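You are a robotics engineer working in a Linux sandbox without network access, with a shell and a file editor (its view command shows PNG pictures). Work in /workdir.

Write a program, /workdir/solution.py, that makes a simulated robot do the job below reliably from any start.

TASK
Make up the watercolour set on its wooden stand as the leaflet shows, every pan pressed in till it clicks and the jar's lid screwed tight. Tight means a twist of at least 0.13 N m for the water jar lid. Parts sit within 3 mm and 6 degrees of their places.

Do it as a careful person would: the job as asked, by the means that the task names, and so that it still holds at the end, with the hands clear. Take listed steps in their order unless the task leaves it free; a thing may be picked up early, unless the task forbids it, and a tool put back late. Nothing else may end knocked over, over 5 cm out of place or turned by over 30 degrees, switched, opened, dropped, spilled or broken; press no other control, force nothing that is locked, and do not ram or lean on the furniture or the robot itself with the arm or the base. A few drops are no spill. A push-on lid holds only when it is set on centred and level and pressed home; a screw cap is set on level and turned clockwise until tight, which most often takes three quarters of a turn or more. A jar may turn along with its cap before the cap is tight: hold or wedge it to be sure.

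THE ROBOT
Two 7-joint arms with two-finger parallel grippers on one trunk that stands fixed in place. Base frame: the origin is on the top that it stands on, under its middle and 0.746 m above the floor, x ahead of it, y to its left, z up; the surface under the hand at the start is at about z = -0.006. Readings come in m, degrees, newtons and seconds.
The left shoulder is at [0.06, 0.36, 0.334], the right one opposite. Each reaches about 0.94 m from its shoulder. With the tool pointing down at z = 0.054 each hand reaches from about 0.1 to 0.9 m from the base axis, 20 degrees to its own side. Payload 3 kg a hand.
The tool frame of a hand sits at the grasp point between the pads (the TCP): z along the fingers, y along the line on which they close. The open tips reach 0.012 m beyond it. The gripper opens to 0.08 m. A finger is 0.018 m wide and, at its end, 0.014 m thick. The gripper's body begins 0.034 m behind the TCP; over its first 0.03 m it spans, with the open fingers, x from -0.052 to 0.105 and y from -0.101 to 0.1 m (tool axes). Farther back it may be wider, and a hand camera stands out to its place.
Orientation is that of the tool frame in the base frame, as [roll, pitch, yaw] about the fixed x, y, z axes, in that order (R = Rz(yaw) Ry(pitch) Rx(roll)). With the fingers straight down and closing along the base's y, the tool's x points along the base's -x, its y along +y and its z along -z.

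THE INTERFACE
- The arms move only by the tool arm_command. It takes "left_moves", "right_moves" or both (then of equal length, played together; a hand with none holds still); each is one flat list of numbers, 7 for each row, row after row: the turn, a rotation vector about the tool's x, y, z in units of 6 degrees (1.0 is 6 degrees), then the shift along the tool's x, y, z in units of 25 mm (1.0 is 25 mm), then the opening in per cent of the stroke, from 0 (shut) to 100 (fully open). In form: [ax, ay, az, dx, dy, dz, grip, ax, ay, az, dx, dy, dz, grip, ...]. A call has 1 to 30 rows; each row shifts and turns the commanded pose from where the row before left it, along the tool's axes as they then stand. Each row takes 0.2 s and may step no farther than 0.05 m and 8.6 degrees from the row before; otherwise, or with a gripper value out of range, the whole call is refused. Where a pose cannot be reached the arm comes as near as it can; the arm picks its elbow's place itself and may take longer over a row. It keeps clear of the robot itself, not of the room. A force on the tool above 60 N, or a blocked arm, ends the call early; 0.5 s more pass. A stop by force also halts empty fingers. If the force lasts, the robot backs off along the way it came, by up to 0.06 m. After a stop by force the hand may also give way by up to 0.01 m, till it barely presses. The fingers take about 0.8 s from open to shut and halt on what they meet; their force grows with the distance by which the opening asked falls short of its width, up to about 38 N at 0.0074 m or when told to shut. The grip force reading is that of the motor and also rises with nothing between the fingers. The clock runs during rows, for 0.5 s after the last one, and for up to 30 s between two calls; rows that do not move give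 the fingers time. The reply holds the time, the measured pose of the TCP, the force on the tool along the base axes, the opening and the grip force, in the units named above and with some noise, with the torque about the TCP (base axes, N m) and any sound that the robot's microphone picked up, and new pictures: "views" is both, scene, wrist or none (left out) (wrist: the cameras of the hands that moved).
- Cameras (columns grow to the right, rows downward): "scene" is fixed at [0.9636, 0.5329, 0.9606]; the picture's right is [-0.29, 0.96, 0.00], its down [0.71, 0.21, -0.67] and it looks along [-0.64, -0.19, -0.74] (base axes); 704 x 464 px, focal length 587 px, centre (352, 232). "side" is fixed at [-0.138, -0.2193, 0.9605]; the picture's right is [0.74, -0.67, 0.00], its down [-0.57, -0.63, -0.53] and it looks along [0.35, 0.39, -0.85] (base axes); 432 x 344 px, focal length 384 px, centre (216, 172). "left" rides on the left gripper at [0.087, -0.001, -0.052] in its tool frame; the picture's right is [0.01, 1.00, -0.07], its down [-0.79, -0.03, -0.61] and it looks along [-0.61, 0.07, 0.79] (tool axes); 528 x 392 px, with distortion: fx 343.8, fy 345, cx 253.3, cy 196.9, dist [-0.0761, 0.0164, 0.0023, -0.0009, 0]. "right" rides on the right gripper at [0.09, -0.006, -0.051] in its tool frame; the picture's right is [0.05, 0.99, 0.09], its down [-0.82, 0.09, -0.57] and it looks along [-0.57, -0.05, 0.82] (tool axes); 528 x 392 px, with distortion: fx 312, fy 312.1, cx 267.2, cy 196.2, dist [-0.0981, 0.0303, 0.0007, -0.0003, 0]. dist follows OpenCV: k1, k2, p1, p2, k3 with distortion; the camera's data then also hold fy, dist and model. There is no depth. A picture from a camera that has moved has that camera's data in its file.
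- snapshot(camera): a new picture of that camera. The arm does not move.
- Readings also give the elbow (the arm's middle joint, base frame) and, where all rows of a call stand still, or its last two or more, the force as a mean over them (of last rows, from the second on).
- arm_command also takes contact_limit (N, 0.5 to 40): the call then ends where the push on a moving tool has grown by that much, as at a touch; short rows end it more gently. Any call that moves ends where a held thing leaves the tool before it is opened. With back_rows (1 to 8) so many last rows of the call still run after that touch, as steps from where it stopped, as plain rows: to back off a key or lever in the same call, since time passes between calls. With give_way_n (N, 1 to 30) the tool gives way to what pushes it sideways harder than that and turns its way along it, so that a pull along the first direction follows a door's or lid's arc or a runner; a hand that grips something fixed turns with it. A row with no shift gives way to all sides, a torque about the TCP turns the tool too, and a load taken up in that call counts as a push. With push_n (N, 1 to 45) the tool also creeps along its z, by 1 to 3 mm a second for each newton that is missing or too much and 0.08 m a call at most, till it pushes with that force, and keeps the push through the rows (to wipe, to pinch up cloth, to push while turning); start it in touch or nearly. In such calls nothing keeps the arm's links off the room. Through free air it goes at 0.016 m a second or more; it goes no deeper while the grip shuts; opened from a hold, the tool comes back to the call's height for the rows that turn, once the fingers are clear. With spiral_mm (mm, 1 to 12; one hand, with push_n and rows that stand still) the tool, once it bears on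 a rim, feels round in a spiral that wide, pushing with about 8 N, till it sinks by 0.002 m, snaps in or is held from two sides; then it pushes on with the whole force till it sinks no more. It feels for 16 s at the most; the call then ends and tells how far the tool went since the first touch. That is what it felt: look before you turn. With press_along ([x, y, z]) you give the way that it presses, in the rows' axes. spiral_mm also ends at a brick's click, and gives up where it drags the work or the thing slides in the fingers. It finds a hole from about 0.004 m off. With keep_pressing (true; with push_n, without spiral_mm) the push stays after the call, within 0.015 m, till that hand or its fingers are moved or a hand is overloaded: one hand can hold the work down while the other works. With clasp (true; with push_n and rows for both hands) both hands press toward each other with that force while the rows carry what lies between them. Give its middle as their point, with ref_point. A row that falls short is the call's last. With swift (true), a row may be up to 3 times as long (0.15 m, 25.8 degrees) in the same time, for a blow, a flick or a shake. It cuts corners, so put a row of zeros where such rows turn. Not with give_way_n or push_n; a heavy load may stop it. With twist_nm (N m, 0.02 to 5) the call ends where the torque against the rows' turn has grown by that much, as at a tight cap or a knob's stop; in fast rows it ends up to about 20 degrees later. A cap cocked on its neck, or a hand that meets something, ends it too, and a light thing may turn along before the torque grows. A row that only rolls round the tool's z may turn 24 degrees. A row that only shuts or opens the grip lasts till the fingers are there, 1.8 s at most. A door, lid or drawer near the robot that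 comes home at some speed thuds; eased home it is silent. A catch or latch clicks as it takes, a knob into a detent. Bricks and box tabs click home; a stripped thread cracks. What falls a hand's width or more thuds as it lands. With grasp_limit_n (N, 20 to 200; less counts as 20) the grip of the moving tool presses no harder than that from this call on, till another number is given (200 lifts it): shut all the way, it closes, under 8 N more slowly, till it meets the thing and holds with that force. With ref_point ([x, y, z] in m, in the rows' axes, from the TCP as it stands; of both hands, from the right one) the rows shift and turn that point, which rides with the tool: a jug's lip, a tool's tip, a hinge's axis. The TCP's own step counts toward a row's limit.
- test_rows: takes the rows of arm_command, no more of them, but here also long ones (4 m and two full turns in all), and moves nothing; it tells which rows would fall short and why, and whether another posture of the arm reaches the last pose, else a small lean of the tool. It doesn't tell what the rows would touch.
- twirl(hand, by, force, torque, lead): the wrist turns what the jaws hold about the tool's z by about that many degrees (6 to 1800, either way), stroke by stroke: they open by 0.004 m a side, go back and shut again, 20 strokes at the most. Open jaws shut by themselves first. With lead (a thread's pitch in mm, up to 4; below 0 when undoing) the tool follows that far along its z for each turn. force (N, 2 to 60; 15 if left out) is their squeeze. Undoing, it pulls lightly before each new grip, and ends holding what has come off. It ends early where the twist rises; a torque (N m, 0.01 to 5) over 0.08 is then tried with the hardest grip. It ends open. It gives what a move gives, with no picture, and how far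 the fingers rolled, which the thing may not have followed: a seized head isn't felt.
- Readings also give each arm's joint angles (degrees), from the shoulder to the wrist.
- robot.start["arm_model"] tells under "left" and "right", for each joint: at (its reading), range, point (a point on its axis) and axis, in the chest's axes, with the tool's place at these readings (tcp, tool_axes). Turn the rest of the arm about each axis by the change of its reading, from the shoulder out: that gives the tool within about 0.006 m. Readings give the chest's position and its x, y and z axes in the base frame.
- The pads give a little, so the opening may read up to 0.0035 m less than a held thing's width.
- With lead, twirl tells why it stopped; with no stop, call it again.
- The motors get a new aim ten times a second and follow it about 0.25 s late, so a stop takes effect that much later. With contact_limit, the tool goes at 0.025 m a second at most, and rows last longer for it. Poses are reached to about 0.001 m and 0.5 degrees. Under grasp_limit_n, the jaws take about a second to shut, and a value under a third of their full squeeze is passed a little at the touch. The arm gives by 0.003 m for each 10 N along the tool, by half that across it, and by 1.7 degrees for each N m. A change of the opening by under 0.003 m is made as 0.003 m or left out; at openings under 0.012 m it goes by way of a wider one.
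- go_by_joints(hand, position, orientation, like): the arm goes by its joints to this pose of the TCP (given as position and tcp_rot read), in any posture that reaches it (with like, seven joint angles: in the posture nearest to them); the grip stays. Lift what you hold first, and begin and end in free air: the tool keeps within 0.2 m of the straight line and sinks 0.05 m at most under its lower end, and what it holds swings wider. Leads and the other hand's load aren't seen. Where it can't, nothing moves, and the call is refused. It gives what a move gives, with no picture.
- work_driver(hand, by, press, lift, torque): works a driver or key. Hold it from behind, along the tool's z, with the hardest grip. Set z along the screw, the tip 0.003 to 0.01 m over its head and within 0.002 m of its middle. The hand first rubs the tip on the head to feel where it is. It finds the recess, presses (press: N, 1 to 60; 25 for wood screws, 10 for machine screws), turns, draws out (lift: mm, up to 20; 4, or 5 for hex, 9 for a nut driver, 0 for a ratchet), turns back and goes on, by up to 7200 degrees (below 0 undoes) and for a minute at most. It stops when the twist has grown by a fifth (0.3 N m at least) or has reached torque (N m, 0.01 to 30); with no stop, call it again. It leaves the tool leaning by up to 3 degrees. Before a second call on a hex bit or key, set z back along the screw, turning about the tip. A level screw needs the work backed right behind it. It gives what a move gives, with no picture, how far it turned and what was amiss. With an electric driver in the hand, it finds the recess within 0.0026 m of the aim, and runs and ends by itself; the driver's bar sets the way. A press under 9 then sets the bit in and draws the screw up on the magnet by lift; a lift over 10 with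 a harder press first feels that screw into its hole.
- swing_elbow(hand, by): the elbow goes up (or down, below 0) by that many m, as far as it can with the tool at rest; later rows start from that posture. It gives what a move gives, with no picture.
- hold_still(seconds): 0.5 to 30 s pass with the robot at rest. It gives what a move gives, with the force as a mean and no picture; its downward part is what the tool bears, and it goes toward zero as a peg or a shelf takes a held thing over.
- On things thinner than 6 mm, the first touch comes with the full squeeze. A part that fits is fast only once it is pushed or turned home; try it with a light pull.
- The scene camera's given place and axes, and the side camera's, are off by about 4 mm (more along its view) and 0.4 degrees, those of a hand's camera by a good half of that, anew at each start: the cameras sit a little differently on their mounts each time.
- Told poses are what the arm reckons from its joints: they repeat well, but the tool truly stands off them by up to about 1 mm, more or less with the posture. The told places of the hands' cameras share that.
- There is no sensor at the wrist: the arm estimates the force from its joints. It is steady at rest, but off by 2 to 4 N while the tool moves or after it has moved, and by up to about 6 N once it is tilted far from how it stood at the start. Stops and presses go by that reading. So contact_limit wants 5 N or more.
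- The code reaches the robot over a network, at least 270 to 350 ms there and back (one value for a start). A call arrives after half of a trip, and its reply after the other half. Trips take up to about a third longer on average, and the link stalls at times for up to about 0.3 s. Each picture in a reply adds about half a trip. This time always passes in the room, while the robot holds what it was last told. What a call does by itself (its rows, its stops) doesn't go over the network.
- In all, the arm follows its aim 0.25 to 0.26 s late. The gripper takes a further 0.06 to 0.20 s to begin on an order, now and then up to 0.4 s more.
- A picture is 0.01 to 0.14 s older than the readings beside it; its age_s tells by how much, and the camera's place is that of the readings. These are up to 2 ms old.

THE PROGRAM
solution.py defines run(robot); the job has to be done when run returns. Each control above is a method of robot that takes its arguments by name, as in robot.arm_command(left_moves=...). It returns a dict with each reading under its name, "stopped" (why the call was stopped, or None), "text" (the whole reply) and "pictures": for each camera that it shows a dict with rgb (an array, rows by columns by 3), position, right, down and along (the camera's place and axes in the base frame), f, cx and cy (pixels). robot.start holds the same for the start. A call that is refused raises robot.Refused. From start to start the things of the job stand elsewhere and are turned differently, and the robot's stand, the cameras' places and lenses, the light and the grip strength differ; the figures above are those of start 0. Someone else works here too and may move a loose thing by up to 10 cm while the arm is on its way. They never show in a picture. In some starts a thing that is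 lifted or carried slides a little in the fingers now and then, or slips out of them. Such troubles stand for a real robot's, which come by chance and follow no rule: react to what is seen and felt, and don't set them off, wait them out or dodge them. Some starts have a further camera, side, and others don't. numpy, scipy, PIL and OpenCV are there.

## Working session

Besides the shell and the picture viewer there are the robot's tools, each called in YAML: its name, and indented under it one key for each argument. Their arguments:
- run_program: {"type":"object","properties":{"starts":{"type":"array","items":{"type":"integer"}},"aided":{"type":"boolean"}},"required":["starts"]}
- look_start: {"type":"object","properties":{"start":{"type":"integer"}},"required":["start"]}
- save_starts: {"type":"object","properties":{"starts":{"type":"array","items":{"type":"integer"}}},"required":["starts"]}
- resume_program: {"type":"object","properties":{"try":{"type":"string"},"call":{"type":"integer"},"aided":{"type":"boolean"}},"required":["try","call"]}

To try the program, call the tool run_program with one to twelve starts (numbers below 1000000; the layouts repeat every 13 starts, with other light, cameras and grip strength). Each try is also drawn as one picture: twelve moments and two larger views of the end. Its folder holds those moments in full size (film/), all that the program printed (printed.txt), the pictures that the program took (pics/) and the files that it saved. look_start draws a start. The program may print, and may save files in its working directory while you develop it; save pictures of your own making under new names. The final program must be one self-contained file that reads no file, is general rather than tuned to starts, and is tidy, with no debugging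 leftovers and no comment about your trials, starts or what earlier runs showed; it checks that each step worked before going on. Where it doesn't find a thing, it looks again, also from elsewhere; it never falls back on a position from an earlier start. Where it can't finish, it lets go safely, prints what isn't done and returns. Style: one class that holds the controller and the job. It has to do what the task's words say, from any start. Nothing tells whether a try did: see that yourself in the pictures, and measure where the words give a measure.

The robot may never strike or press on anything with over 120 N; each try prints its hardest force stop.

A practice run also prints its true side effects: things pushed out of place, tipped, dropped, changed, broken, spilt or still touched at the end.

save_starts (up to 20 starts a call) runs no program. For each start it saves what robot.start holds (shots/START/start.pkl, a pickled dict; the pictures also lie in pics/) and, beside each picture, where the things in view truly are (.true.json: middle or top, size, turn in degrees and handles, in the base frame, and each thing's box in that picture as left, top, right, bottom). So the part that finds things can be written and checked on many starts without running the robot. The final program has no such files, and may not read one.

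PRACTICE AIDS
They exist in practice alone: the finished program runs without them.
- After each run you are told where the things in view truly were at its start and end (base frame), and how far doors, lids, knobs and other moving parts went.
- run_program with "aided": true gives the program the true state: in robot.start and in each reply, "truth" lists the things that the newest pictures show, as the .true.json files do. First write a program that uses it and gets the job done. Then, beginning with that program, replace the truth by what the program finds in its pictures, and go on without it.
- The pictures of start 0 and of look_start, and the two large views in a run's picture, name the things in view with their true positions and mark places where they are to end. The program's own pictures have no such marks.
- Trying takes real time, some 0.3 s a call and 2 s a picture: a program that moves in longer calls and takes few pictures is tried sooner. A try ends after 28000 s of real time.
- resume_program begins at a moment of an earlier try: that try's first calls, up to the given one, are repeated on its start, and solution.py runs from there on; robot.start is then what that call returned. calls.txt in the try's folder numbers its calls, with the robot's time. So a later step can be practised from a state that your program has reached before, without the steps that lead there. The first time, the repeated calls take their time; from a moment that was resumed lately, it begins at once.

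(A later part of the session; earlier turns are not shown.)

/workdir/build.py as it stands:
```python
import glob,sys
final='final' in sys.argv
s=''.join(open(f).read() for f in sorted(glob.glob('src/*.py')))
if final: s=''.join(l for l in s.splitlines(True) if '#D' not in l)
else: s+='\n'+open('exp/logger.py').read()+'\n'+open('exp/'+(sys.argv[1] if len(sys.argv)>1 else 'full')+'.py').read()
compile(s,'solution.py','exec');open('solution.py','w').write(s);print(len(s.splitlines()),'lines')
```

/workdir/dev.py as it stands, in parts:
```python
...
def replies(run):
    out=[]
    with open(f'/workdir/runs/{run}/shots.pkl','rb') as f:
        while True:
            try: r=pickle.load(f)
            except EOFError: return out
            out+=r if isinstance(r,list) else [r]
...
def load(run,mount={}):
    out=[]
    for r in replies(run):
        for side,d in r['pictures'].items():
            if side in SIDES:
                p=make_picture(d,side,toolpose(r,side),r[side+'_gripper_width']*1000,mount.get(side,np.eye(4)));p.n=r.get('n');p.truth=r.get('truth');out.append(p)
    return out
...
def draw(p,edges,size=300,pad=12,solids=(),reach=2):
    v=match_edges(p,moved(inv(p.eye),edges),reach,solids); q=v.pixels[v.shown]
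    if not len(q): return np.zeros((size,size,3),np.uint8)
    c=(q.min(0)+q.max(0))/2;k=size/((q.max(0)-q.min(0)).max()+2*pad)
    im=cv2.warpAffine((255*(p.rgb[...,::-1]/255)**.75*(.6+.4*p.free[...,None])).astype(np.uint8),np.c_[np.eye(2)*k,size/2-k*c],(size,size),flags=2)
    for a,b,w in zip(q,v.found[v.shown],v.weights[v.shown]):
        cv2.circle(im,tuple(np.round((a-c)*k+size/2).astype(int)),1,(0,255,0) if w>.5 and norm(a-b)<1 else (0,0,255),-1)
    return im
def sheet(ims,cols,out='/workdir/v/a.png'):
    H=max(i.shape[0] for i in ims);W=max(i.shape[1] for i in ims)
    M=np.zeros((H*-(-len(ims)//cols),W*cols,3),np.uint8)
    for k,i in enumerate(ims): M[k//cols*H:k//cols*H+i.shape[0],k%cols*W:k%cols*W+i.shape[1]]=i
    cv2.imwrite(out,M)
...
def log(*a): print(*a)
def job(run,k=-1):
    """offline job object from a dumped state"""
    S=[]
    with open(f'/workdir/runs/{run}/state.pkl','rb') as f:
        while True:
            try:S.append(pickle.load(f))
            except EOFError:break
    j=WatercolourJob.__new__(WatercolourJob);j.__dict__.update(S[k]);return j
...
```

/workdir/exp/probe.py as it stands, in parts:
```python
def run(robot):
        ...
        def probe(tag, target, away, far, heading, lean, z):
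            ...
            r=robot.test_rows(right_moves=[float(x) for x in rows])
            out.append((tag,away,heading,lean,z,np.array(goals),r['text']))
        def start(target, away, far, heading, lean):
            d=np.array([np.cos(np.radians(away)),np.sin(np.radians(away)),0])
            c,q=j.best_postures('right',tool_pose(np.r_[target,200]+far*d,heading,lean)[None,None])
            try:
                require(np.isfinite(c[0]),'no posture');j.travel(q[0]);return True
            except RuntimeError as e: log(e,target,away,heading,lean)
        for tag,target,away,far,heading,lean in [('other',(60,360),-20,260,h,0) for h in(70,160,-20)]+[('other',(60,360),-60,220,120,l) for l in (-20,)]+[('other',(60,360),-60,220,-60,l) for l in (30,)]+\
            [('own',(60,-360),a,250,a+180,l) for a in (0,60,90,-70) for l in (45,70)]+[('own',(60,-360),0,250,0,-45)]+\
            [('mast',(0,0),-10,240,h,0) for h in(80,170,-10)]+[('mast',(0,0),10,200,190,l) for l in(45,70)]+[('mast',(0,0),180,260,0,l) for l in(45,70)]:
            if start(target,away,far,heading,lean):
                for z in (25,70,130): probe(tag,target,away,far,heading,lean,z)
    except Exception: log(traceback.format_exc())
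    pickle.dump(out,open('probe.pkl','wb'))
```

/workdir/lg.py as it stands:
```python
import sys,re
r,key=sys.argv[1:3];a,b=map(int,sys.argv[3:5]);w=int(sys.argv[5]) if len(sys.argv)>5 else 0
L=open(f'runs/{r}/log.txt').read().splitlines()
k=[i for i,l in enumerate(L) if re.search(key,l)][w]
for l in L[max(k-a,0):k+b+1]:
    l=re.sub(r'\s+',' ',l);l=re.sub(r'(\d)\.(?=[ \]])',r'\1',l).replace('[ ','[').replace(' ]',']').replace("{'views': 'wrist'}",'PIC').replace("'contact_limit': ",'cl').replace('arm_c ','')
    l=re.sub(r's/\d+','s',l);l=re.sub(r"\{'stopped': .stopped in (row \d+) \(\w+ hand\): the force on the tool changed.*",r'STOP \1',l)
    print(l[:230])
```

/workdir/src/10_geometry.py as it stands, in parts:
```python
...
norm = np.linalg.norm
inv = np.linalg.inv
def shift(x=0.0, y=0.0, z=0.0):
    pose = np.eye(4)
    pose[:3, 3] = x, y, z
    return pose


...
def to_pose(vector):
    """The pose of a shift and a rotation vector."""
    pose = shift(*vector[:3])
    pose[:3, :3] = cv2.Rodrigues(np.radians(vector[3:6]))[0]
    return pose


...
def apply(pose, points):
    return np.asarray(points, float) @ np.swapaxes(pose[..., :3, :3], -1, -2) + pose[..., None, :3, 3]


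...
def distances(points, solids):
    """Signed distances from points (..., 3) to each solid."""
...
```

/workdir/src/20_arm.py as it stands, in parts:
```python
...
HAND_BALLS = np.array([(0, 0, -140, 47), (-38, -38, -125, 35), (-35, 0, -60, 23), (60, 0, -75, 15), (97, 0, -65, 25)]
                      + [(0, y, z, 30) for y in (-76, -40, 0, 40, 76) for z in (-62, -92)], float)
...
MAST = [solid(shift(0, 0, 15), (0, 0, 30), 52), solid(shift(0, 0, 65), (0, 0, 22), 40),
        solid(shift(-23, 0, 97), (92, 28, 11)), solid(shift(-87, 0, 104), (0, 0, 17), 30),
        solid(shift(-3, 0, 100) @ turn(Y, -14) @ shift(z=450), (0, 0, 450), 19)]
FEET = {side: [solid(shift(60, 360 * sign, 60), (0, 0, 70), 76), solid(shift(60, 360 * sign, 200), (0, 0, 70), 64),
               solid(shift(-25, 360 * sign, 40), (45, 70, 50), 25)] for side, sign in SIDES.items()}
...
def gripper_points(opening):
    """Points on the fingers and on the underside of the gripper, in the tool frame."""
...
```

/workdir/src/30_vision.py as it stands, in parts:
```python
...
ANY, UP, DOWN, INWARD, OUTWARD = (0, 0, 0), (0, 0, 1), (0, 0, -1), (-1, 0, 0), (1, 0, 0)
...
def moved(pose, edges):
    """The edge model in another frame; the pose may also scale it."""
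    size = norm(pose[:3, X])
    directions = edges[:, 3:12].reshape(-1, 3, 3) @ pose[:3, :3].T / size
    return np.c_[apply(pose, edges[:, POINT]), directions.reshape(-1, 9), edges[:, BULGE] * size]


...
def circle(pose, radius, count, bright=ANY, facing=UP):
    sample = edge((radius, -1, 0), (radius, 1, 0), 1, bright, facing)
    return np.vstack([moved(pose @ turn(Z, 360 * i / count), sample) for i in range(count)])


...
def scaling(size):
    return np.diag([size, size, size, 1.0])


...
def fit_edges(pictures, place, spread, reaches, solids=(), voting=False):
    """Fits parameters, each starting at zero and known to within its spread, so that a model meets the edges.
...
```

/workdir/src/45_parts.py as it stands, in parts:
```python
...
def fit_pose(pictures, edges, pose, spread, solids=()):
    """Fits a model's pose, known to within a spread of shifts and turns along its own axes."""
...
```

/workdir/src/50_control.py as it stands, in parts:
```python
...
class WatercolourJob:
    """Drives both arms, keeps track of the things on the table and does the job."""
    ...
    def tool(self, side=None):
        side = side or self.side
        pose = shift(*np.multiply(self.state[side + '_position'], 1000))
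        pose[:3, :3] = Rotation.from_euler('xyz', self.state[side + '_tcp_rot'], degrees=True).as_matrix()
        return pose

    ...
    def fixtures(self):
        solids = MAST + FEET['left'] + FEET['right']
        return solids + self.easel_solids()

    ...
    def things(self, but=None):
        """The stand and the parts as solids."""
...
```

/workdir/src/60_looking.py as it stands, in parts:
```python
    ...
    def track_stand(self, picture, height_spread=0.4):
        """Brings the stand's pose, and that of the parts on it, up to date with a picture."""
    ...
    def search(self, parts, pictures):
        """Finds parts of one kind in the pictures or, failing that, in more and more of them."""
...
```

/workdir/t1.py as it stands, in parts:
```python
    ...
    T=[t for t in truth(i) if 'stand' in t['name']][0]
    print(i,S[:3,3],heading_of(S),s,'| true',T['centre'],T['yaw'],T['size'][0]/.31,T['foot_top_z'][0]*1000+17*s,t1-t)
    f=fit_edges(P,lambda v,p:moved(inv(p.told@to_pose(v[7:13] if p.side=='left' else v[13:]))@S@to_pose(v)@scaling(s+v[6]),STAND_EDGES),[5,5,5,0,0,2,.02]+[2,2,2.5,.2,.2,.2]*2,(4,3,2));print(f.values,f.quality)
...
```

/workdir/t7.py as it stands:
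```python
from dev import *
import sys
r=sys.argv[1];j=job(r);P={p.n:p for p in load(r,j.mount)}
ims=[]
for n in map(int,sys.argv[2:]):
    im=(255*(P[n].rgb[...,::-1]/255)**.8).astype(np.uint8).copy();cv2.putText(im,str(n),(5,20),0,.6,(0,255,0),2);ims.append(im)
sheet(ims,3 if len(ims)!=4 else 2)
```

```bash
cd /workdir && cat > t9.py <<'E'
from dev import *
import re,sys
for tag,away,heading,lean,z,G,text in pickle.load(open(f'runs/{sys.argv[1]}/probe.pkl','rb')):
    m=re.search(r"\(row (\d+): ([^;]*); short by ([\d.]+) m and ([\d.]+)",text)
    if not m: print(tag,away,heading,lean,z,text[:60]);continue
    k=int(m[1])-1;d=np.array([np.cos(np.radians(away)),np.sin(np.radians(away)),0]);T=shift(*d*min(1000*float(m[3]),8))@G[k]
    S={'other':FEET['left'],'own':FEET['right'],'mast':MAST}[tag];c={'other':(60,360),'own':(60,-360),'mast':(0,0)}[tag]
    P=gripper_points(48);g=distances(apply(T,P),S).min(1);b=distances(apply(T,HAND_BALLS[:,:3]),S).min(1)-HAND_BALLS[:,3]
    print(tag,away,heading,lean,z,'row',k+1,m[2][-22:],m[3],'r',round(norm(T[:2,3]-c)),'pts',round(g.min()),P[g.argmin()].round(),'balls',round(b.min()),HAND_BALLS[b.argmin()],text[-45:-1] if 'no clear' not in text else '')
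E
python t9.py 011_start10
python - <<'E'
import re
s=open('exp/probe.py').read()
i=s.index("        for tag,target");k=s.index("            if start(")
s=s[:i]+"""        for tag,target,away,far,heading,lean in [('own',(60,-360),a,250,a,l) for a in (0,50,100,-60) for l in (36,50,70)]+[('mast',(0,0),10,200,10,l) for l in(45,70)]+[('mast',(0,0),180,260,180,l) for l in(45,70)]+[('other',(60,360),-100,220,-100,l) for l in(30,50)]:
"""+s[k:]
s=s.replace('(25,70,130)','(25,90)')
open('exp/probe.py','w').write(s)
E
python build.py probe
```

```text
other -20 70 0 25 row 8  meet the robot's body 0.004 r 208 pts 32 [ 16. 101. -34.] balls 26 [  0.  76. -62.  30.] 
other -20 70 0 70 row 7 uld meet the other arm 0.008 r 220 pts 44 [-16. 101. -34.] balls 38 [  0.  76. -62.  30.] 
other -20 70 0 130 row 11 uld meet the other arm 0.008 r 188 pts 24 [ 16. 101. -34.] balls 18 [  0.  76. -62.  30.] 
other -20 160 0 25 row 14 uld meet the other arm 0.008 r 164 pts 37 [-52. -18. -42.] balls 24 [ -38.  -38. -125.   35.] 
other -20 160 0 70 row 12 uld meet the other arm 0.011 r 180 pts 53 [-52. -18. -42.] balls 46 [-35.   0. -60.  23.] 
other -20 160 0 130 row 11 uld meet the other arm 0.008 r 188 pts 73 [-52. -18. -42.] balls 56 [ -38.  -38. -125.   35.] 
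other -20 -20 0 25 row 8  meet the robot's body 0.009 r 212 pts 18 [120. -18. -62.] balls 14 [ 97.   0. -65.  25.] 
other -20 -20 0 70 row 7  meet the robot's body 0.008 r 220 pts 26 [120. -18. -62.] balls 22 [ 97.   0. -65.  25.] 
other -20 -20 0 130 row 9 uld meet the other arm 0.007 r 203 pts 21 [120. -18. -62.] balls 17 [ 97.   0. -65.  25.] 
other -60 120 -20 25 row 12  meet the robot's body 0.006 r 138 pts 29 [-52. -18. -42.] balls 27 [-35.   0. -60.  23.] 
other -60 120 -20 70 row 12  meet the robot's body 0.006 r 138 pts 29 [-52. -18. -42.] balls 27 [-35.   0. -60.  23.] 
other -60 120 -20 130 row 15 uld meet the other arm 0.01 r 116 pts 19 [-52. -18. -42.] balls 17 [-35.   0. -60.  23.] 
other -60 -60 30 25 row 9  meet the robot's body 0.009 r 164 pts 19 [120. -18. -62.] balls 11 [ 97.   0. -65.  25.] 
other -60 -60 30 70 row 13 uld meet the other arm 0.008 r 132 pts -2 [120.  18. -62.] balls -9 [ 97.   0. -65.  25.] 
other -60 -60 30 130 row 15 uld meet the other arm 0.006 r 114 pts -19 [120. -18. -62.] balls -27 [ 97.   0. -65.  25.] 
mast -10 80 0 25 row 15  meet the robot's body 0.008 r 136 pts -2 [-16. 101. -34.] balls -31 [  0.  76. -62.  30.] 
mast -10 80 0 70 row 17  meet the robot's body 0.005 r 117 pts -4 [-16.  67. -34.] balls -6 [  0.  76. -62.  30.] 
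mast -10 80 0 130 row 19  meet the robot's body 0.008 r 104 pts 6 [ 16. 101. -34.] balls 3 [  0.  76. -62.  30.] 
mast -10 170 0 25 row 21  meet the robot's body 0.006 r 86 pts -2 [-52. -18. -42.] balls -22 [-35.   0. -60.  23.] 
mast -10 170 0 70 row 23  meet the robot's body 0.005 r 69 pts -4 [ -9. -24. -20.] balls -6 [  0.   0. -62.  30.] 
mast -10 170 0 130 row 25  meet the robot's body 0.007 r 55 pts 8 [-52.  18. -42.] balls 2 [-35.   0. -60.  23.] 
mast -10 -10 0 25 row 14  meet the robot's body 0.005 r 141 pts -1 [120. -18. -62.] balls -29 [ 97.   0. -65.  25.] 
mast -10 -10 0 70 row 17  meet the robot's body 0.008 r 120 pts 0 [120. -18. -62.] balls -10 [ 97.   0. -65.  25.] 
mast -10 -10 0 130 row 19  meet the robot's body 0.011 r 104 pts -3 [120. -18. -62.] balls -11 [ 97.   0. -65.  25.] 
mast 10 190 45 25 row 1  meet the robot's body 0.07 r 208 pts 80 [-29. -17. -62.] balls -5 [   0.    0. -140.   47.] 
mast 10 190 45 70 row 1  meet the robot's body 0.024 r 208 pts 71 [-29. -17. -62.] balls 3 [ -38.  -38. -125.   35.] 
mast 10 190 45 130 row 3  meet the robot's body 0.008 r 192 pts 55 [-52. -18. -42.] balls 44 [-35.   0. -60.  23.] 
1473 lines
```

run_program:
  starts: [10]
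  aided: true

```text
start 10: the program ran to its end; ended at 60 s after 47 calls; force stops 0; side effects: none; picture: runs/012_start10/film.png
truly, at the start (base frame, m): wooden paint stand middle [0.28, 0.138, 0.01], turned -96.0 degrees; mixing dish middle [0.099, 0.024, 0.003], turned 12.0 degrees; mixing dish middle [0.308, -0.175, 0.003], turned -11.0 degrees; square water jar middle [0.038, -0.223, 0.017], turned -81.0 degrees; block eraser middle [0.171, -0.14, 0.002], turned -31.0 degrees; red round brush middle [0.477, -0.202, 0.014], turned -93.0 degrees; blue wash brush middle [0.394, -0.198, 0.014], turned -93.0 degrees; yellow sketching pencil middle [0.436, -0.198, 0.014], turned -93.0 degrees; white paint pan middle [0.329, 0.351, 0.009], turned -94.0 degrees; yellow paint pan middle [0.269, 0.407, 0.009], turned -94.0 degrees; grey paint pan middle [0.332, 0.403, 0.009], turned -94.0 degrees; red paint pan middle [0.336, 0.455, 0.009], turned -94.0 degrees; pink paint pan middle [0.276, 0.511, 0.009], turned -94.0 degrees; orange paint pan middle [0.396, 0.399, 0.009], turned -94.0 degrees; blue paint pan middle [0.265, 0.355, 0.009], turned -94.0 degrees; green paint pan middle [0.339, 0.507, 0.009], turned -94.0 degrees
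truly, at the end (base frame, m): wooden paint stand middle [0.28, 0.138, 0.01], turned -96.0 degrees; mixing dish middle [0.099, 0.024, 0.003], turned 12.0 degrees; mixing dish middle [0.308, -0.175, 0.003], turned -11.0 degrees; square water jar middle [0.038, -0.223, 0.017], turned -81.0 degrees; block eraser middle [0.171, -0.14, 0.002], turned -31.0 degrees; red round brush middle [0.477, -0.202, 0.014], turned -93.0 degrees; blue wash brush middle [0.394, -0.198, 0.014], turned -93.0 degrees; yellow sketching pencil middle [0.436, -0.198, 0.014], turned -93.0 degrees; white paint pan middle [0.329, 0.351, 0.009], turned -94.0 degrees; yellow paint pan middle [0.269, 0.407, 0.009], turned -94.0 degrees; grey paint pan middle [0.332, 0.403, 0.009], turned -94.0 degrees; red paint pan middle [0.336, 0.455, 0.009], turned -94.0 degrees; pink paint pan middle [0.276, 0.511, 0.009], turned -94.0 degrees; orange paint pan middle [0.396, 0.399, 0.009], turned -94.0 degrees; blue paint pan middle [0.265, 0.355, 0.009], turned -94.0 degrees; green paint pan middle [0.339, 0.507, 0.009], turned -94.0 degrees
```

```bash
cd /workdir && grep -v "^  #" runs/012_start10/log.txt | head; grep REFUSED runs/012_start10/log.txt | cut -c1-200 | head -5; python t9.py 012_start10
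```

```text
no posture (60, -360) 100 100 36
no posture (60, -360) 100 100 50
no posture (60, -360) 100 100 70
no posture (60, 360) -100 -100 30
no posture (60, 360) -100 -100 50
own 0 0 36 25 row 14  meet the robot's body 0.005 r 151 pts 17 [105. -18. -42.] balls 10 [ 97.   0. -65.  25.] 
own 0 0 36 90 row 17  meet the robot's body 0.009 r 130 pts 8 [120. -18. -62.] balls 1 [ 97.   0. -65.  25.] 
own 0 0 50 25 row 18  meet the robot's body 0.011 r 122 pts 13 [105. -18. -42.] balls 10 [ 97.   0. -65.  25.] 
own 0 0 50 90 row 19  meet the robot's body 0.005 r 111 pts 14 [105. -18. -42.] balls 9 [ 97.   0. -65.  25.] 
own 0 0 70 25 row 21  meet the robot's body 0.01 r 98 pts 11 [  9. -24.  12.] balls 26 [ 97.   0. -65.  25.] 
own 0 0 70 90 row 19  meet the robot's body 0.004 r 110 pts 23 [  9. -24.  12.] balls 49 [ 97.   0. -65.  25.] 
own 50 50 36 25 row 14  meet the robot's body 0.008 r 154 pts 19 [105.  18. -42.] balls 13 [ 97.   0. -65.  25.] 
own 50 50 36 90 row 18 (1 is at the shoulder) 0.003 r 117 pts -5 [120.  18. -62.] balls -12 [ 97.   0. -65.  25.] 
own 50 50 50 25 row 17  meet the robot's body 0.006 r 128 pts 19 [105. -18. -42.] balls 16 [ 97.   0. -65.  25.] 
own 50 50 50 90 row 19  meet the robot's body 0.005 r 111 pts 14 [105. -18. -42.] balls 9 [ 97.   0. -65.  25.] 
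own 50 50 70 25 row 21  meet the robot's body 0.011 r 98 pts 11 [  9. -24.  12.] balls 26 [ 97.   0. -65.  25.] 
own 50 50 70 90 row 19  meet the robot's body 0.005 r 111 pts 24 [  9. -24.  12.] balls 50 [ 97.   0. -65.  25.] 
own -60 -60 36 25 row 15 (1 is at the shoulder) 0.005 r 143 pts 9 [105. -18. -42.] balls 2 [ 97.   0. -65.  25.] 
own -60 -60 36 90 row 18 (1 is at the shoulder) 0.003 r 117 pts -5 [120. -18. -62.] balls -12 [ 97.   0. -65.  25.] 
own -60 -60 50 25 row 19  meet the robot's body 0.011 r 114 pts 5 [105.  18. -42.] balls 3 [ 97.   0. -65.  25.] 
own -60 -60 50 90 row 20 (1 is at the shoulder) 0.008 r 106 pts 9 [105.  18. -42.] balls 4 [ 97.   0. -65.  25.] 
own -60 -60 70 25 row 22  meet the robot's body 0.011 r 90 pts 3 [  9. -24.  12.] balls 18 [ 97.   0. -65.  25.] 
own -60 -60 70 90 row 20  meet the robot's body 0.005 r 103 pts 16 [  9. -24.  12.] balls 42 [ 97.   0. -65.  25.] 
mast 10 10 45 25 row 21  meet the robot's body 0.008 r 48 pts -11 [  9. -24.  12.] balls -7 [ 97.   0. -65.  25.] 
mast 10 10 45 90 row 23  meet the robot's body 0.01 r 32 pts -10 [ -9. -24. -20.] balls -7 [ 97.   0. -65.  25.] 
mast 10 10 70 25 row 20  meet the robot's body 0.003 r 51 pts -8 [ 9. 24. 12.] balls 7 [ 97.   0. -65.  25.] 
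mast 10 10 70 90 every row is in reach
mast 180 180 45 25 row 26  meet the robot's body 0.003 r 63 pts -3 [ 29. -17. -62.] balls -19 [  0.   0. -92.  30.] 
mast 180 180 45 90 row 25  meet the robot's body 0.01 r 76 pts -6 [  3. -24. -20.] balls -20 [ 97.   0. -65.  25.] 
mast 180 180 70 25 every row is in reach
mast 180 180 70 90 every row is in reach
```

```bash
cd /workdir && python - <<'E'
import re,glob,collections
D=collections.defaultdict(list)
for f in glob.glob('runs/009*/log.txt')+glob.glob('runs/010*/log.txt'):
    late=False
    for l in open(f):
        if l.startswith('PLAN'): late=True
        m=re.match(r'found (.*) (\[.*\]) -?\d+ q (\S+) (\S+) cost (\S+)',l)
        if m:
            if late: print(f[5:16],m[1],m[2],m[3],m[4],m[5])
            else: D[m[1].split()[-1]].append((float(m[5]),float(m[3]),float(m[4])))
for k,v in D.items(): print(k,len(v),'median',sorted(v)[len(v)//2],'worst',sorted(v)[-4:])
from dev import *
for r,i in(('010_start1',1),('010_start4',4),('010_start11',11)):
    j=job(r,0);R=replies(r);T=[t for x in R[:9] for t in x['truth'] if 'stand' in t['name']][0]
    print(r,j.size,j.table,j.stand[2,3],T['size'],T['foot_top_z'],'pan z',j.table+j.parts[0].kind.floor+j.parts[0].kind.half[2],np.array([float(l.split()[-1].strip(']') or l.split()[-2]) for l in open(f'runs/{r}/log.txt') if re.search('track .* pan True',l)][:16]))
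E
python lg.py 010_start4 "INSERT black lid" 0 30 | grep -E "INSERT|TROU"; python t7.py 010_start4 $(python lg.py 010_start4 "INSERT black lid" 22 40 | grep PIC | cut -d' ' -f2 | tr -d '#' | sed -n '1p;2p;3p;4p;5p;11p' | xargs)
```

```text
010_start4/ orange pan [305.94 109.64  20.26] 1. 1. 3.13
010_start4/ blue pan [339.42 341.5   14.99] 1. 1. 0.41
010_start4/ blue pan [ 666.28 -740.04   16.  ] 0.67 1. 12.9
010_start4/ blue pan [ 706.28 -945.84   18.55] 0.52 1. 19.65
010_start4/ blue pan [244.74 247.81  19.15] 0.86 1. 4.03
010_start4/ green pan [247.02 220.64  20.74] 0.99 1. 2.65
010_start4/ yellow pencil [407.15 194.82  23.78] 0.97 1. 3.22
010_start4/ black lid [  55.86 -280.33    8.94] 0.53 0.45 23.84
010_start11 green pan [253.27 321.66   8.81] 1. 1. 2.79
010_start1/ orange pan [358.78 119.04   7.74] 0.51 1. 26.56
010_start1/ orange pan [325.7  -76.5   11.81] 0.88 1. 6.89
010_start1/ red pan [229.55 225.36   9.4 ] 1. 1. 1.27
010_start1/ red pan [ 329.36 -102.66   11.97] 0.81 1. 5.48
010_start1/ black pan [-123.49  116.41    7.57] 0.53 1. 22.59
010_start1/ black pan [-117.3   109.06    4.75] 0.55 1. 23.11
010_start1/ black pan [ 482.8  -417.56    9.29] 0.51 1. 24.21
pencil 9 median (4.41, 0.97, 1.0) worst [(4.73, 1.0, 1.0), (5.52, 0.96, 1.0), (6.34, 0.9, 1.0), (14.31, 1.0, 1.0)]
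brush 18 median (4.88, 0.96, 1.0) worst [(8.84, 0.86, 1.0), (9.93, 0.83, 1.0), (13.31, 0.99, 1.0), (16.0, 0.69, 1.0)]
jar 9 median (2.95, 0.98, 1.0) worst [(3.08, 0.96, 1.0), (4.72, 0.86, 1.0), (5.21, 0.88, 1.0), (6.62, 0.94, 1.0)]
dish 18 median (1.27, 1.0, 1.0) worst [(2.39, 1.0, 1.0), (4.11, 0.87, 1.0), (6.29, 0.8, 1.0), (6.32, 0.8, 1.0)]
eraser 9 median (2.16, 1.0, 1.0) worst [(2.24, 1.0, 1.0), (3.0, 0.92, 1.0), (4.67, 0.9, 1.0), (4.83, 1.0, 1.0)]
lid 9 median (3.21, 0.98, 1.0) worst [(3.31, 0.88, 1.0), (4.18, 0.84, 1.0), (4.57, 0.83, 1.0), (5.23, 0.92, 1.0)]
pan 108 median (2.59, 1.0, 1.0) worst [(11.0, 0.63, 1.0), (11.1, 0.83, 1.0), (11.48, 0.63, 1.0), (11.62, 0.6, 1.0)]
010_start1 1.0398426804416172 -7.094438671488058 10.582886896019433 [0.322, 0.208, 0.032] [-0.007, 0.025] pan z 7.723319524804987 [ 8.64  9.56 14.32  9.24  9.18 15.22  7.63  9.46 14.85  8.52  9.51  9.74 14.51 14.75 13.58  9.  ]
010_start4 1.067945770589041 0.3309541993124938 18.48603229932619 [0.331, 0.214, 0.033] [0.0, 0.033] pan z 15.549181430206326 [14.27 15.05 20.91 15.43 14.76 21.68 22.46 21.35 12.63 15.04 20.65 13.86 13.97 21.27 14.35 15.48]
010_start11 1.052730912959539 -5.418461964186392 12.477963556125772 [0.327, 0.211, 0.033] [-0.006, 0.027] pan z 9.582953545487038 [ 7.89  8.35 15.02  9.    8.73 14.47  8.84  9.22 14.1   8.9   8.51 15.19  8.69  8.36 14.43  8.72]
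 INSERT black lid (0, 0) [-0.08 0.45 -8.77 -0.18 -0.11 -0.13] [-0.7 1.5 3.3]
 INSERT black lid (0.8, 0) [0.84 -0.11 -8.87 -0.28 -0.61 -0.19] [-1.4 0.9 1.4]
 INSERT black lid (-0.8, 0) [-1.25 0.29 -8.59 -0.28 -0.01 0.17] [-0.7 0 0]
 INSERT black lid (0, 0.7) [0.18 0.64 -9.04 0.13 0.19 -0.23] [-1.8 -0.9 1.5]
 INSERT black lid (0, -0.7) [-0.15 -0.81 -8.93 0.12 -0.11 -0.08] [-1.2 -0.1 3]
```

View /workdir/v/a.png

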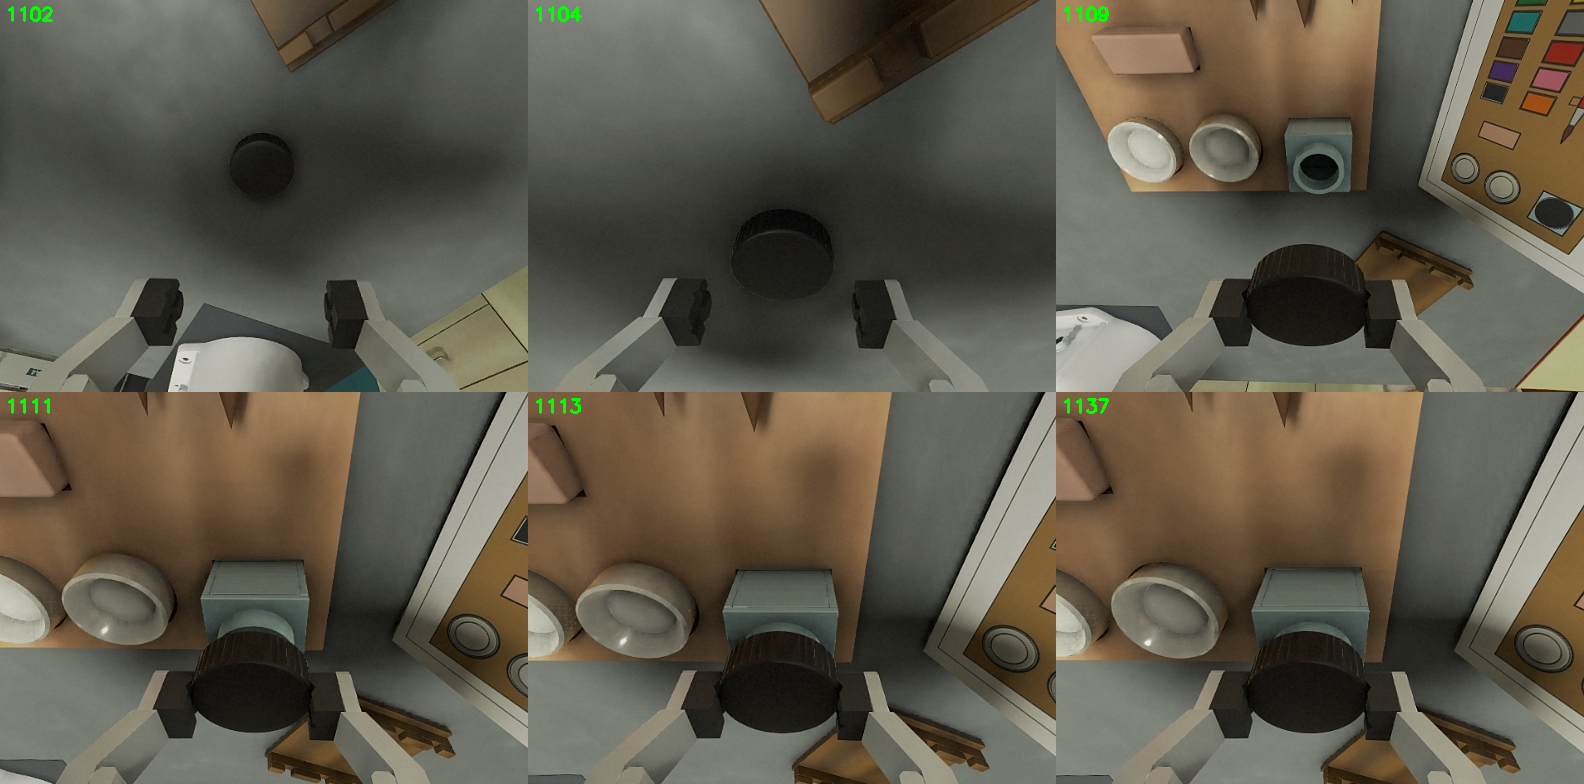

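```bash
cd /workdir && cat >> dev.py <<'E'
import re
def states(run):
    S=[]
    with open(f'/workdir/runs/{run}/state.pkl','rb') as f:
        while True:
            try:S.append(pickle.load(f))
            except EOFError:return S
def events(run,key):
    """for each log line matching key: job state before it, the line, and the pictures taken so far"""
    S=states(run);P={p.n:p for p in load(run,S[-1]['mount'])};pics=[]
    for l in open(f'/workdir/runs/{run}/log.txt'):
        if l.startswith('  #') and 'wrist' in l and int(l.split()[0][1:]) in P: pics.append(P[int(l.split()[0][1:])])
        if re.search(key,l):
            j=WatercolourJob.__new__(WatercolourJob);j.__dict__.update(pickle.loads(pickle.dumps([s for s in S if s['n']<=pics[-1].n][-1])))
            yield j,l,pics[:]
E
cat > t10.py <<'E'
from dev import *
import dev,sys
dev.log=lambda *a:None
ims=[]
for r in sys.argv[1:]:
  for j,l,pics in events(r,'SEAT'):
    name=re.search('SEAT (.*) (True|False)',l)[1];part=[p for p in j.parts if p.name==name and not p.done][0]
    j.track_stand(pics[-1]);seat=j.stand@part.seat;solids=j.things(part)+j.fixtures()
    a=fit_pose(pics[-2:],part.kind.edges,seat,(2,2,1.5,0,0,2),solids);b=fit_pose(pics[-2:],part.kind.edges,seat,(2,2,2,5,5,2),solids)
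    print(f'{name[:14]:14}',f'{a.quality:.2f} {a.shown:.2f}',a.values[[0,1,2,5]].round(1),f'{b.quality:.2f}',b.values.round(1))
    if 'pan' not in name and not part.kind.long: ims+=[draw(p,moved(b.pose,part.kind.edges),solids=solids) for p in pics[-2:]]
sheet(ims[::2]+ims[1::2],len(ims)//2)
E
python t10.py 010_start4
```

```text
Traceback (most recent call last):
  File "/workdir/t10.py", line 7, in <module>
    name=re.search('SEAT (.*) (True|False)',l)[1];part=[p for p in j.parts if p.name==name and not p.done][0]
                                                       ~~~~~~~~~~~~~~~~~~~~~~~~~~~~~~~~~~~~~~~~~~~~~~~~~~~^^^
IndexError: list index out of range
```

```bash
cd /workdir && sed -i "s/if s\['n'\]<=pics\[-1\].n/if s['n']<pics[-1].n/" dev.py && python t10.py 010_start4
```

```text
yellow pan     0.98 0.93 [-0.  -0.3  0.6  0.1] 0.98 [ 0.  -0.5  0.8 -0.5 -0.2  0.1]
orange pan     0.96 0.93 [ 0.   0.2  0.3 -0.1] 0.97 [-0.1 -0.   0.1 -0.5  1.3 -0.2]
white pan      0.93 0.79 [-0.1  0.1  0.2  0.1] 0.93 [-0.1  0.1  0.2 -0.2 -0.   0.3]
grey pan       0.94 0.90 [ 0.5 -0.   1.1 -0.1] 0.94 [ 0.4 -0.1  1.  -1.   0.6  0.4]
red pan        1.00 0.94 [0.1 0.2 1.9 0.2] 1.00 [ 0.1  0.4  1.9  1.5 -0.5  0.8]
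pink pan       0.93 0.93 [ 0.3  0.3  1.  -0.4] 0.94 [ 0.3  0.4  1.   0.2 -0.1 -0.4]
blue pan       1.00 0.90 [-0.1  0.2  0.7  0.2] 1.00 [ 0.2  0.2  0.6  0.2 -1.4  0.2]
green pan      1.00 0.90 [ 0.2  0.   0.3 -0.1] 1.00 [-0.2  0.   0.1  0.2  1.5 -0.3]
teal pan       0.89 0.89 [ 0.5 -0.4  1.8 -0.2] 0.89 [ 0.1 -0.5  1.8 -0.5  1.8 -0.2]
brown pan      0.96 0.90 [ 0.2 -0.   0.4  0.1] 0.96 [-0.2 -0.1  0.1 -0.3  1.8  0.2]
purple pan     0.99 0.94 [-0.3  0.1  1.7 -0.1] 0.98 [-0.3  0.1  1.8  0.8 -0.2  0.2]
black pan      0.91 0.94 [ 0.2 -0.2  1.  -1.2] 0.91 [ 0.3 -0.1  1.4  1.8 -1.  -0.4]
pale pink eras 0.65 0.80 [1.6 0.1 2.8 0. ] 0.93 [-0.8  0.   1.2 -0.2 12.  -0.1]
pale pink eras 0.59 0.80 [2.4 0.7 3.2 0.1] 0.89 [ 0.4  0.6  1.5  0.  11.   0.1]
white dish     0.82 0.82 [ 0.1  0.1 -1.4  0. ] 0.82 [-0.2  0.  -1.4 -0.2  0.7  0. ]
white dish     0.76 0.87 [-1.8 -1.1  1.  -0. ] 0.81 [-1.3 -0.7  2.1 -3.5  6.1  0. ]
light blue jar 0.94 0.95 [0.5 0.4 0.6 0. ] 0.93 [0.5 0.4 0.5 0.2 0.1 0.1]
yellow pencil  0.96 0.96 [-0.6 -0.1  4.1 -0.2] 1.00 [-0.3  0.1  2.2  0.  -2.5 -0.4]
yellow pencil  0.95 0.94 [ 1.1 -0.4  1.9 -0.1] 0.98 [ 1.3 -0.4  1.3  0.  -1.7 -0.2]
blue wash brus 1.00 0.88 [-1.   0.1 -0.1 -0.1] 0.96 [-1.6  0.1 -0.9  0.5 -1.3  0. ]
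blue wash brus 0.91 0.95 [ 2.8  0.6  1.5 -0.4] 0.85 [-0.6  0.6  1.2  0.7 -2.2 -0.3]
red round brus 0.77 0.84 [-1.3 -0.6 -1.5  0.1] 0.85 [-1.5 -0.5  4.5  0.2 -2.8 -0. ]
red round brus 0.93 0.87 [ 1.4 -0.4 -0.3 -0.3] 0.91 [ 1.4 -0.3  4.7  0.1 -3.1 -0.3]
```

View /workdir/v/a.png

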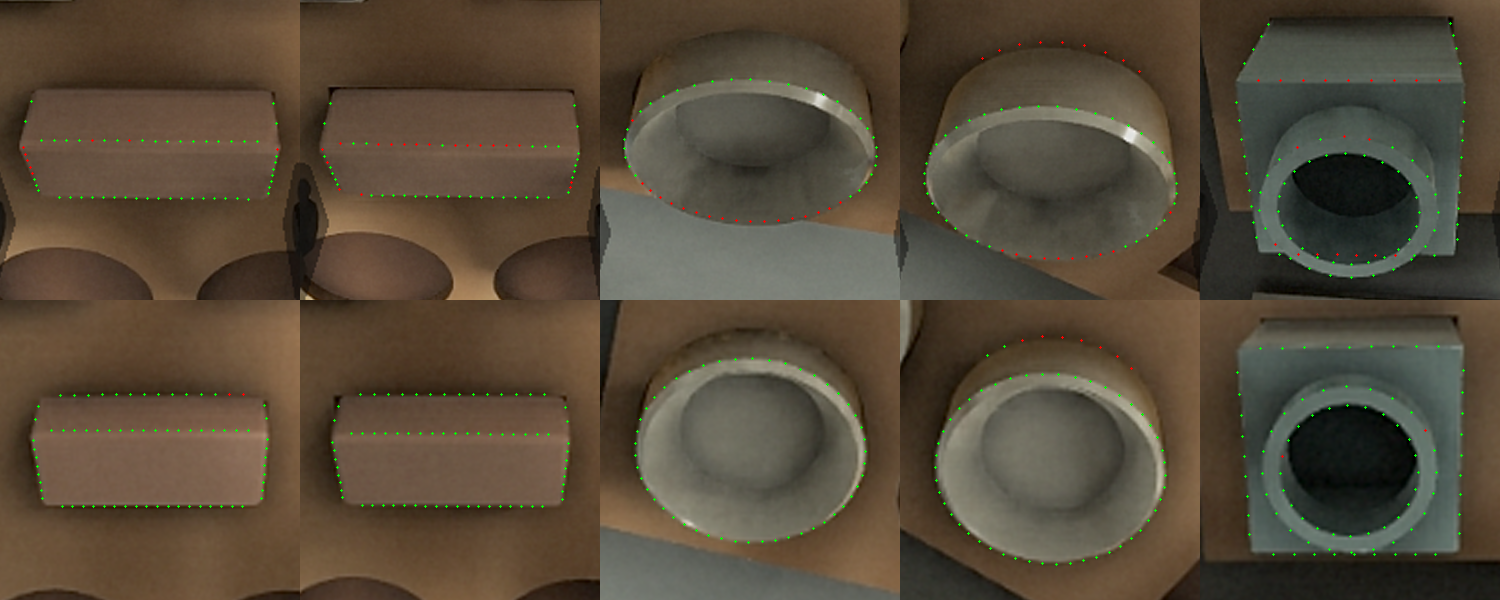

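```bash
cd /workdir && cat > t11.py <<'E'
from dev import *
import dev,sys
dev.log=lambda *a:None
ims=[]
def model(v): return np.vstack([circle(shift(z=17.6-9),24.2+v[0],48),circle(shift(z=17.8-9),21.5+v[1],36,OUTWARD,(0.8,0,0.6)),circle(shift(z=.5-9),24+v[2],36,ANY,OUTWARD),circle(shift(z=3+v[3]-9),14.5+v[4],24,ANY,INWARD)])
for j,l,pics in events('010_start4','(SEAT white dish|gripped)'):
    if 'gripped' in l:
        t=min(pics[-1].truth,key=lambda t:norm(np.multiply(t['centre'],1000)-pics[-1].tool[:3,3]))
        if 'dish' not in t['name']: continue
        pose=shift(*np.multiply(t['centre'],1000));solids=[]
    else:
        part=[p for p in j.parts if p.name=='white dish' and not p.done][0];j.track_stand(pics[-1]);pose=j.stand@part.seat;solids=j.things(part)
        t=min(pics[-1].truth,key=lambda t:norm(np.multiply(t['centre'],1000)-pose[:3,3]))
    a=fit_pose(pics[-2:],moved(scaling(j.size),model(np.zeros(5))[:120]),pose,(2,2,2,5,5,0),solids)
    f=fit_edges(pics[-2:],lambda v,p:moved(inv(p.eye)@a.pose@to_pose(v)@scaling(j.size),model(v[6:])),[1,1,1,1,1,0,.3,.5,.5,2,2],(4,3,2),solids)
    print(t['centre'],t['tilt'],a.quality,a.values,f.quality,f.values)
    ims+=[draw(p,moved(a.pose@to_pose(f.values)@scaling(j.size),model(f.values[6:])),size=250,solids=solids) for p in pics[-2:]]
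sheet(ims[::2]+ims[1::2],len(ims)//2)
E
python t11.py
```

```text
[0.111, -0.084, 0.01] 0 0.7977775 [-0.44  0.2  -1.05  0.89  0.51  0.  ] 0.8086073 [ 0.32 -0.8   0.52 -0.09  0.07  0.   -0.23 -0.71 -0.94  0.17 -0.49]
[0.25, -0.015, 0.022] 0 0.8843793 [-0.44  0.07 -0.83 -0.02  0.26  0.  ] 0.879532 [-0.3  -0.15  0.29  0.09 -0.61  0.   -0.26 -0.53  0.    0.    0.  ]
[0.184, -0.178, 0.01] 0 0.7512702 [-0.12  0.47 -0.96 -0.12  0.11  0.  ] 0.7677632 [-0.2   0.34  0.35 -0.22 -0.08  0.   -0.18 -0.62 -0.88  0.15  1.23]
[0.316, -0.014, 0.025] 7 0.73398685 [-1.56 -0.82  2.2  -3.7   6.57  0.  ] 0.8085761 [-0.36 -0.28  0.62  0.33 -0.99  0.   -0.3  -0.6  -1.16  0.61  0.5 ]
[0.315, -0.013, 0.025] 7 0.0 [0. 0. 0. 0. 0. 0.] 0.0 [0. 0. 0. 0. 0. 0. 0. 0. 0. 0. 0.]
```

```bash
cd /workdir && grep -c "STAND AGAIN" runs/010*/log.txt; python - <<'E'
import re,glob,numpy as np
np.set_printoptions(precision=2,suppress=True,linewidth=200)
A=[]
for f in sorted(glob.glob('runs/010*/log.txt')):
    for l in open(f):
        if l.startswith('  #'): n=int(l.split()[0][1:])
        if l.startswith('  stand') and n>70: A.append([n]+[float(x) for x in re.findall(r'-?[\d.]+(?:e-?\d+)?',l)])
A=np.array(A)[:,[0,1,2,3,4,5,8]];print(len(A),A.std(0));print(A[np.argsort(A[:,1])[:6]]);print(A[np.argsort(A[:,2])[:5]]);print(A[np.argsort(-abs(A[:,3:]).max(1))[:6]])
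E
```

```text
runs/010_start1/log.txt:0
runs/010_start11/log.txt:0
runs/010_start4/log.txt:0
252 [326.25   0.07  65.58   0.38   0.34   0.28   0.08]
[[ 974.      0.66   30.      0.     -0.24   -0.08   -0.06]
 [1005.      0.72   56.      1.16   -0.14   -0.4    -0.13]
 [ 946.      0.73   37.     -0.03   -0.03    0.62   -0.29]
 [ 858.      0.74   52.     -0.      0.11    0.43    0.07]
 [1073.      0.74   37.     -0.09   -0.21    0.06   -0.09]
 [1047.      0.74   39.      0.1    -0.45   -0.4     0.19]]
[[ 919.      0.87   27.      1.13   -0.8    -0.15    0.02]
 [ 878.      1.     29.     -0.11    0.08   -0.09   -0.06]
 [1061.      0.89   29.      0.2     0.01    0.23    0.1 ]
 [ 974.      0.66   30.      0.     -0.24   -0.08   -0.06]
 [ 978.      0.77   30.      0.21   -0.21    0.71    0.15]]
[[ 195.      0.97  125.      0.39   -1.55   -0.85    0.13]
 [1049.      0.84   32.      1.54   -0.51   -0.2    -0.24]
 [1053.      0.79   44.     -1.44   -0.07   -0.02   -0.07]
 [  93.      1.    256.      0.34   -1.38   -0.13   -0.33]
 [ 982.      0.84   32.     -1.25    0.05    0.4    -0.05]
 [1100.      0.84  174.     -1.24    0.14   -0.2    -0.08]]
```

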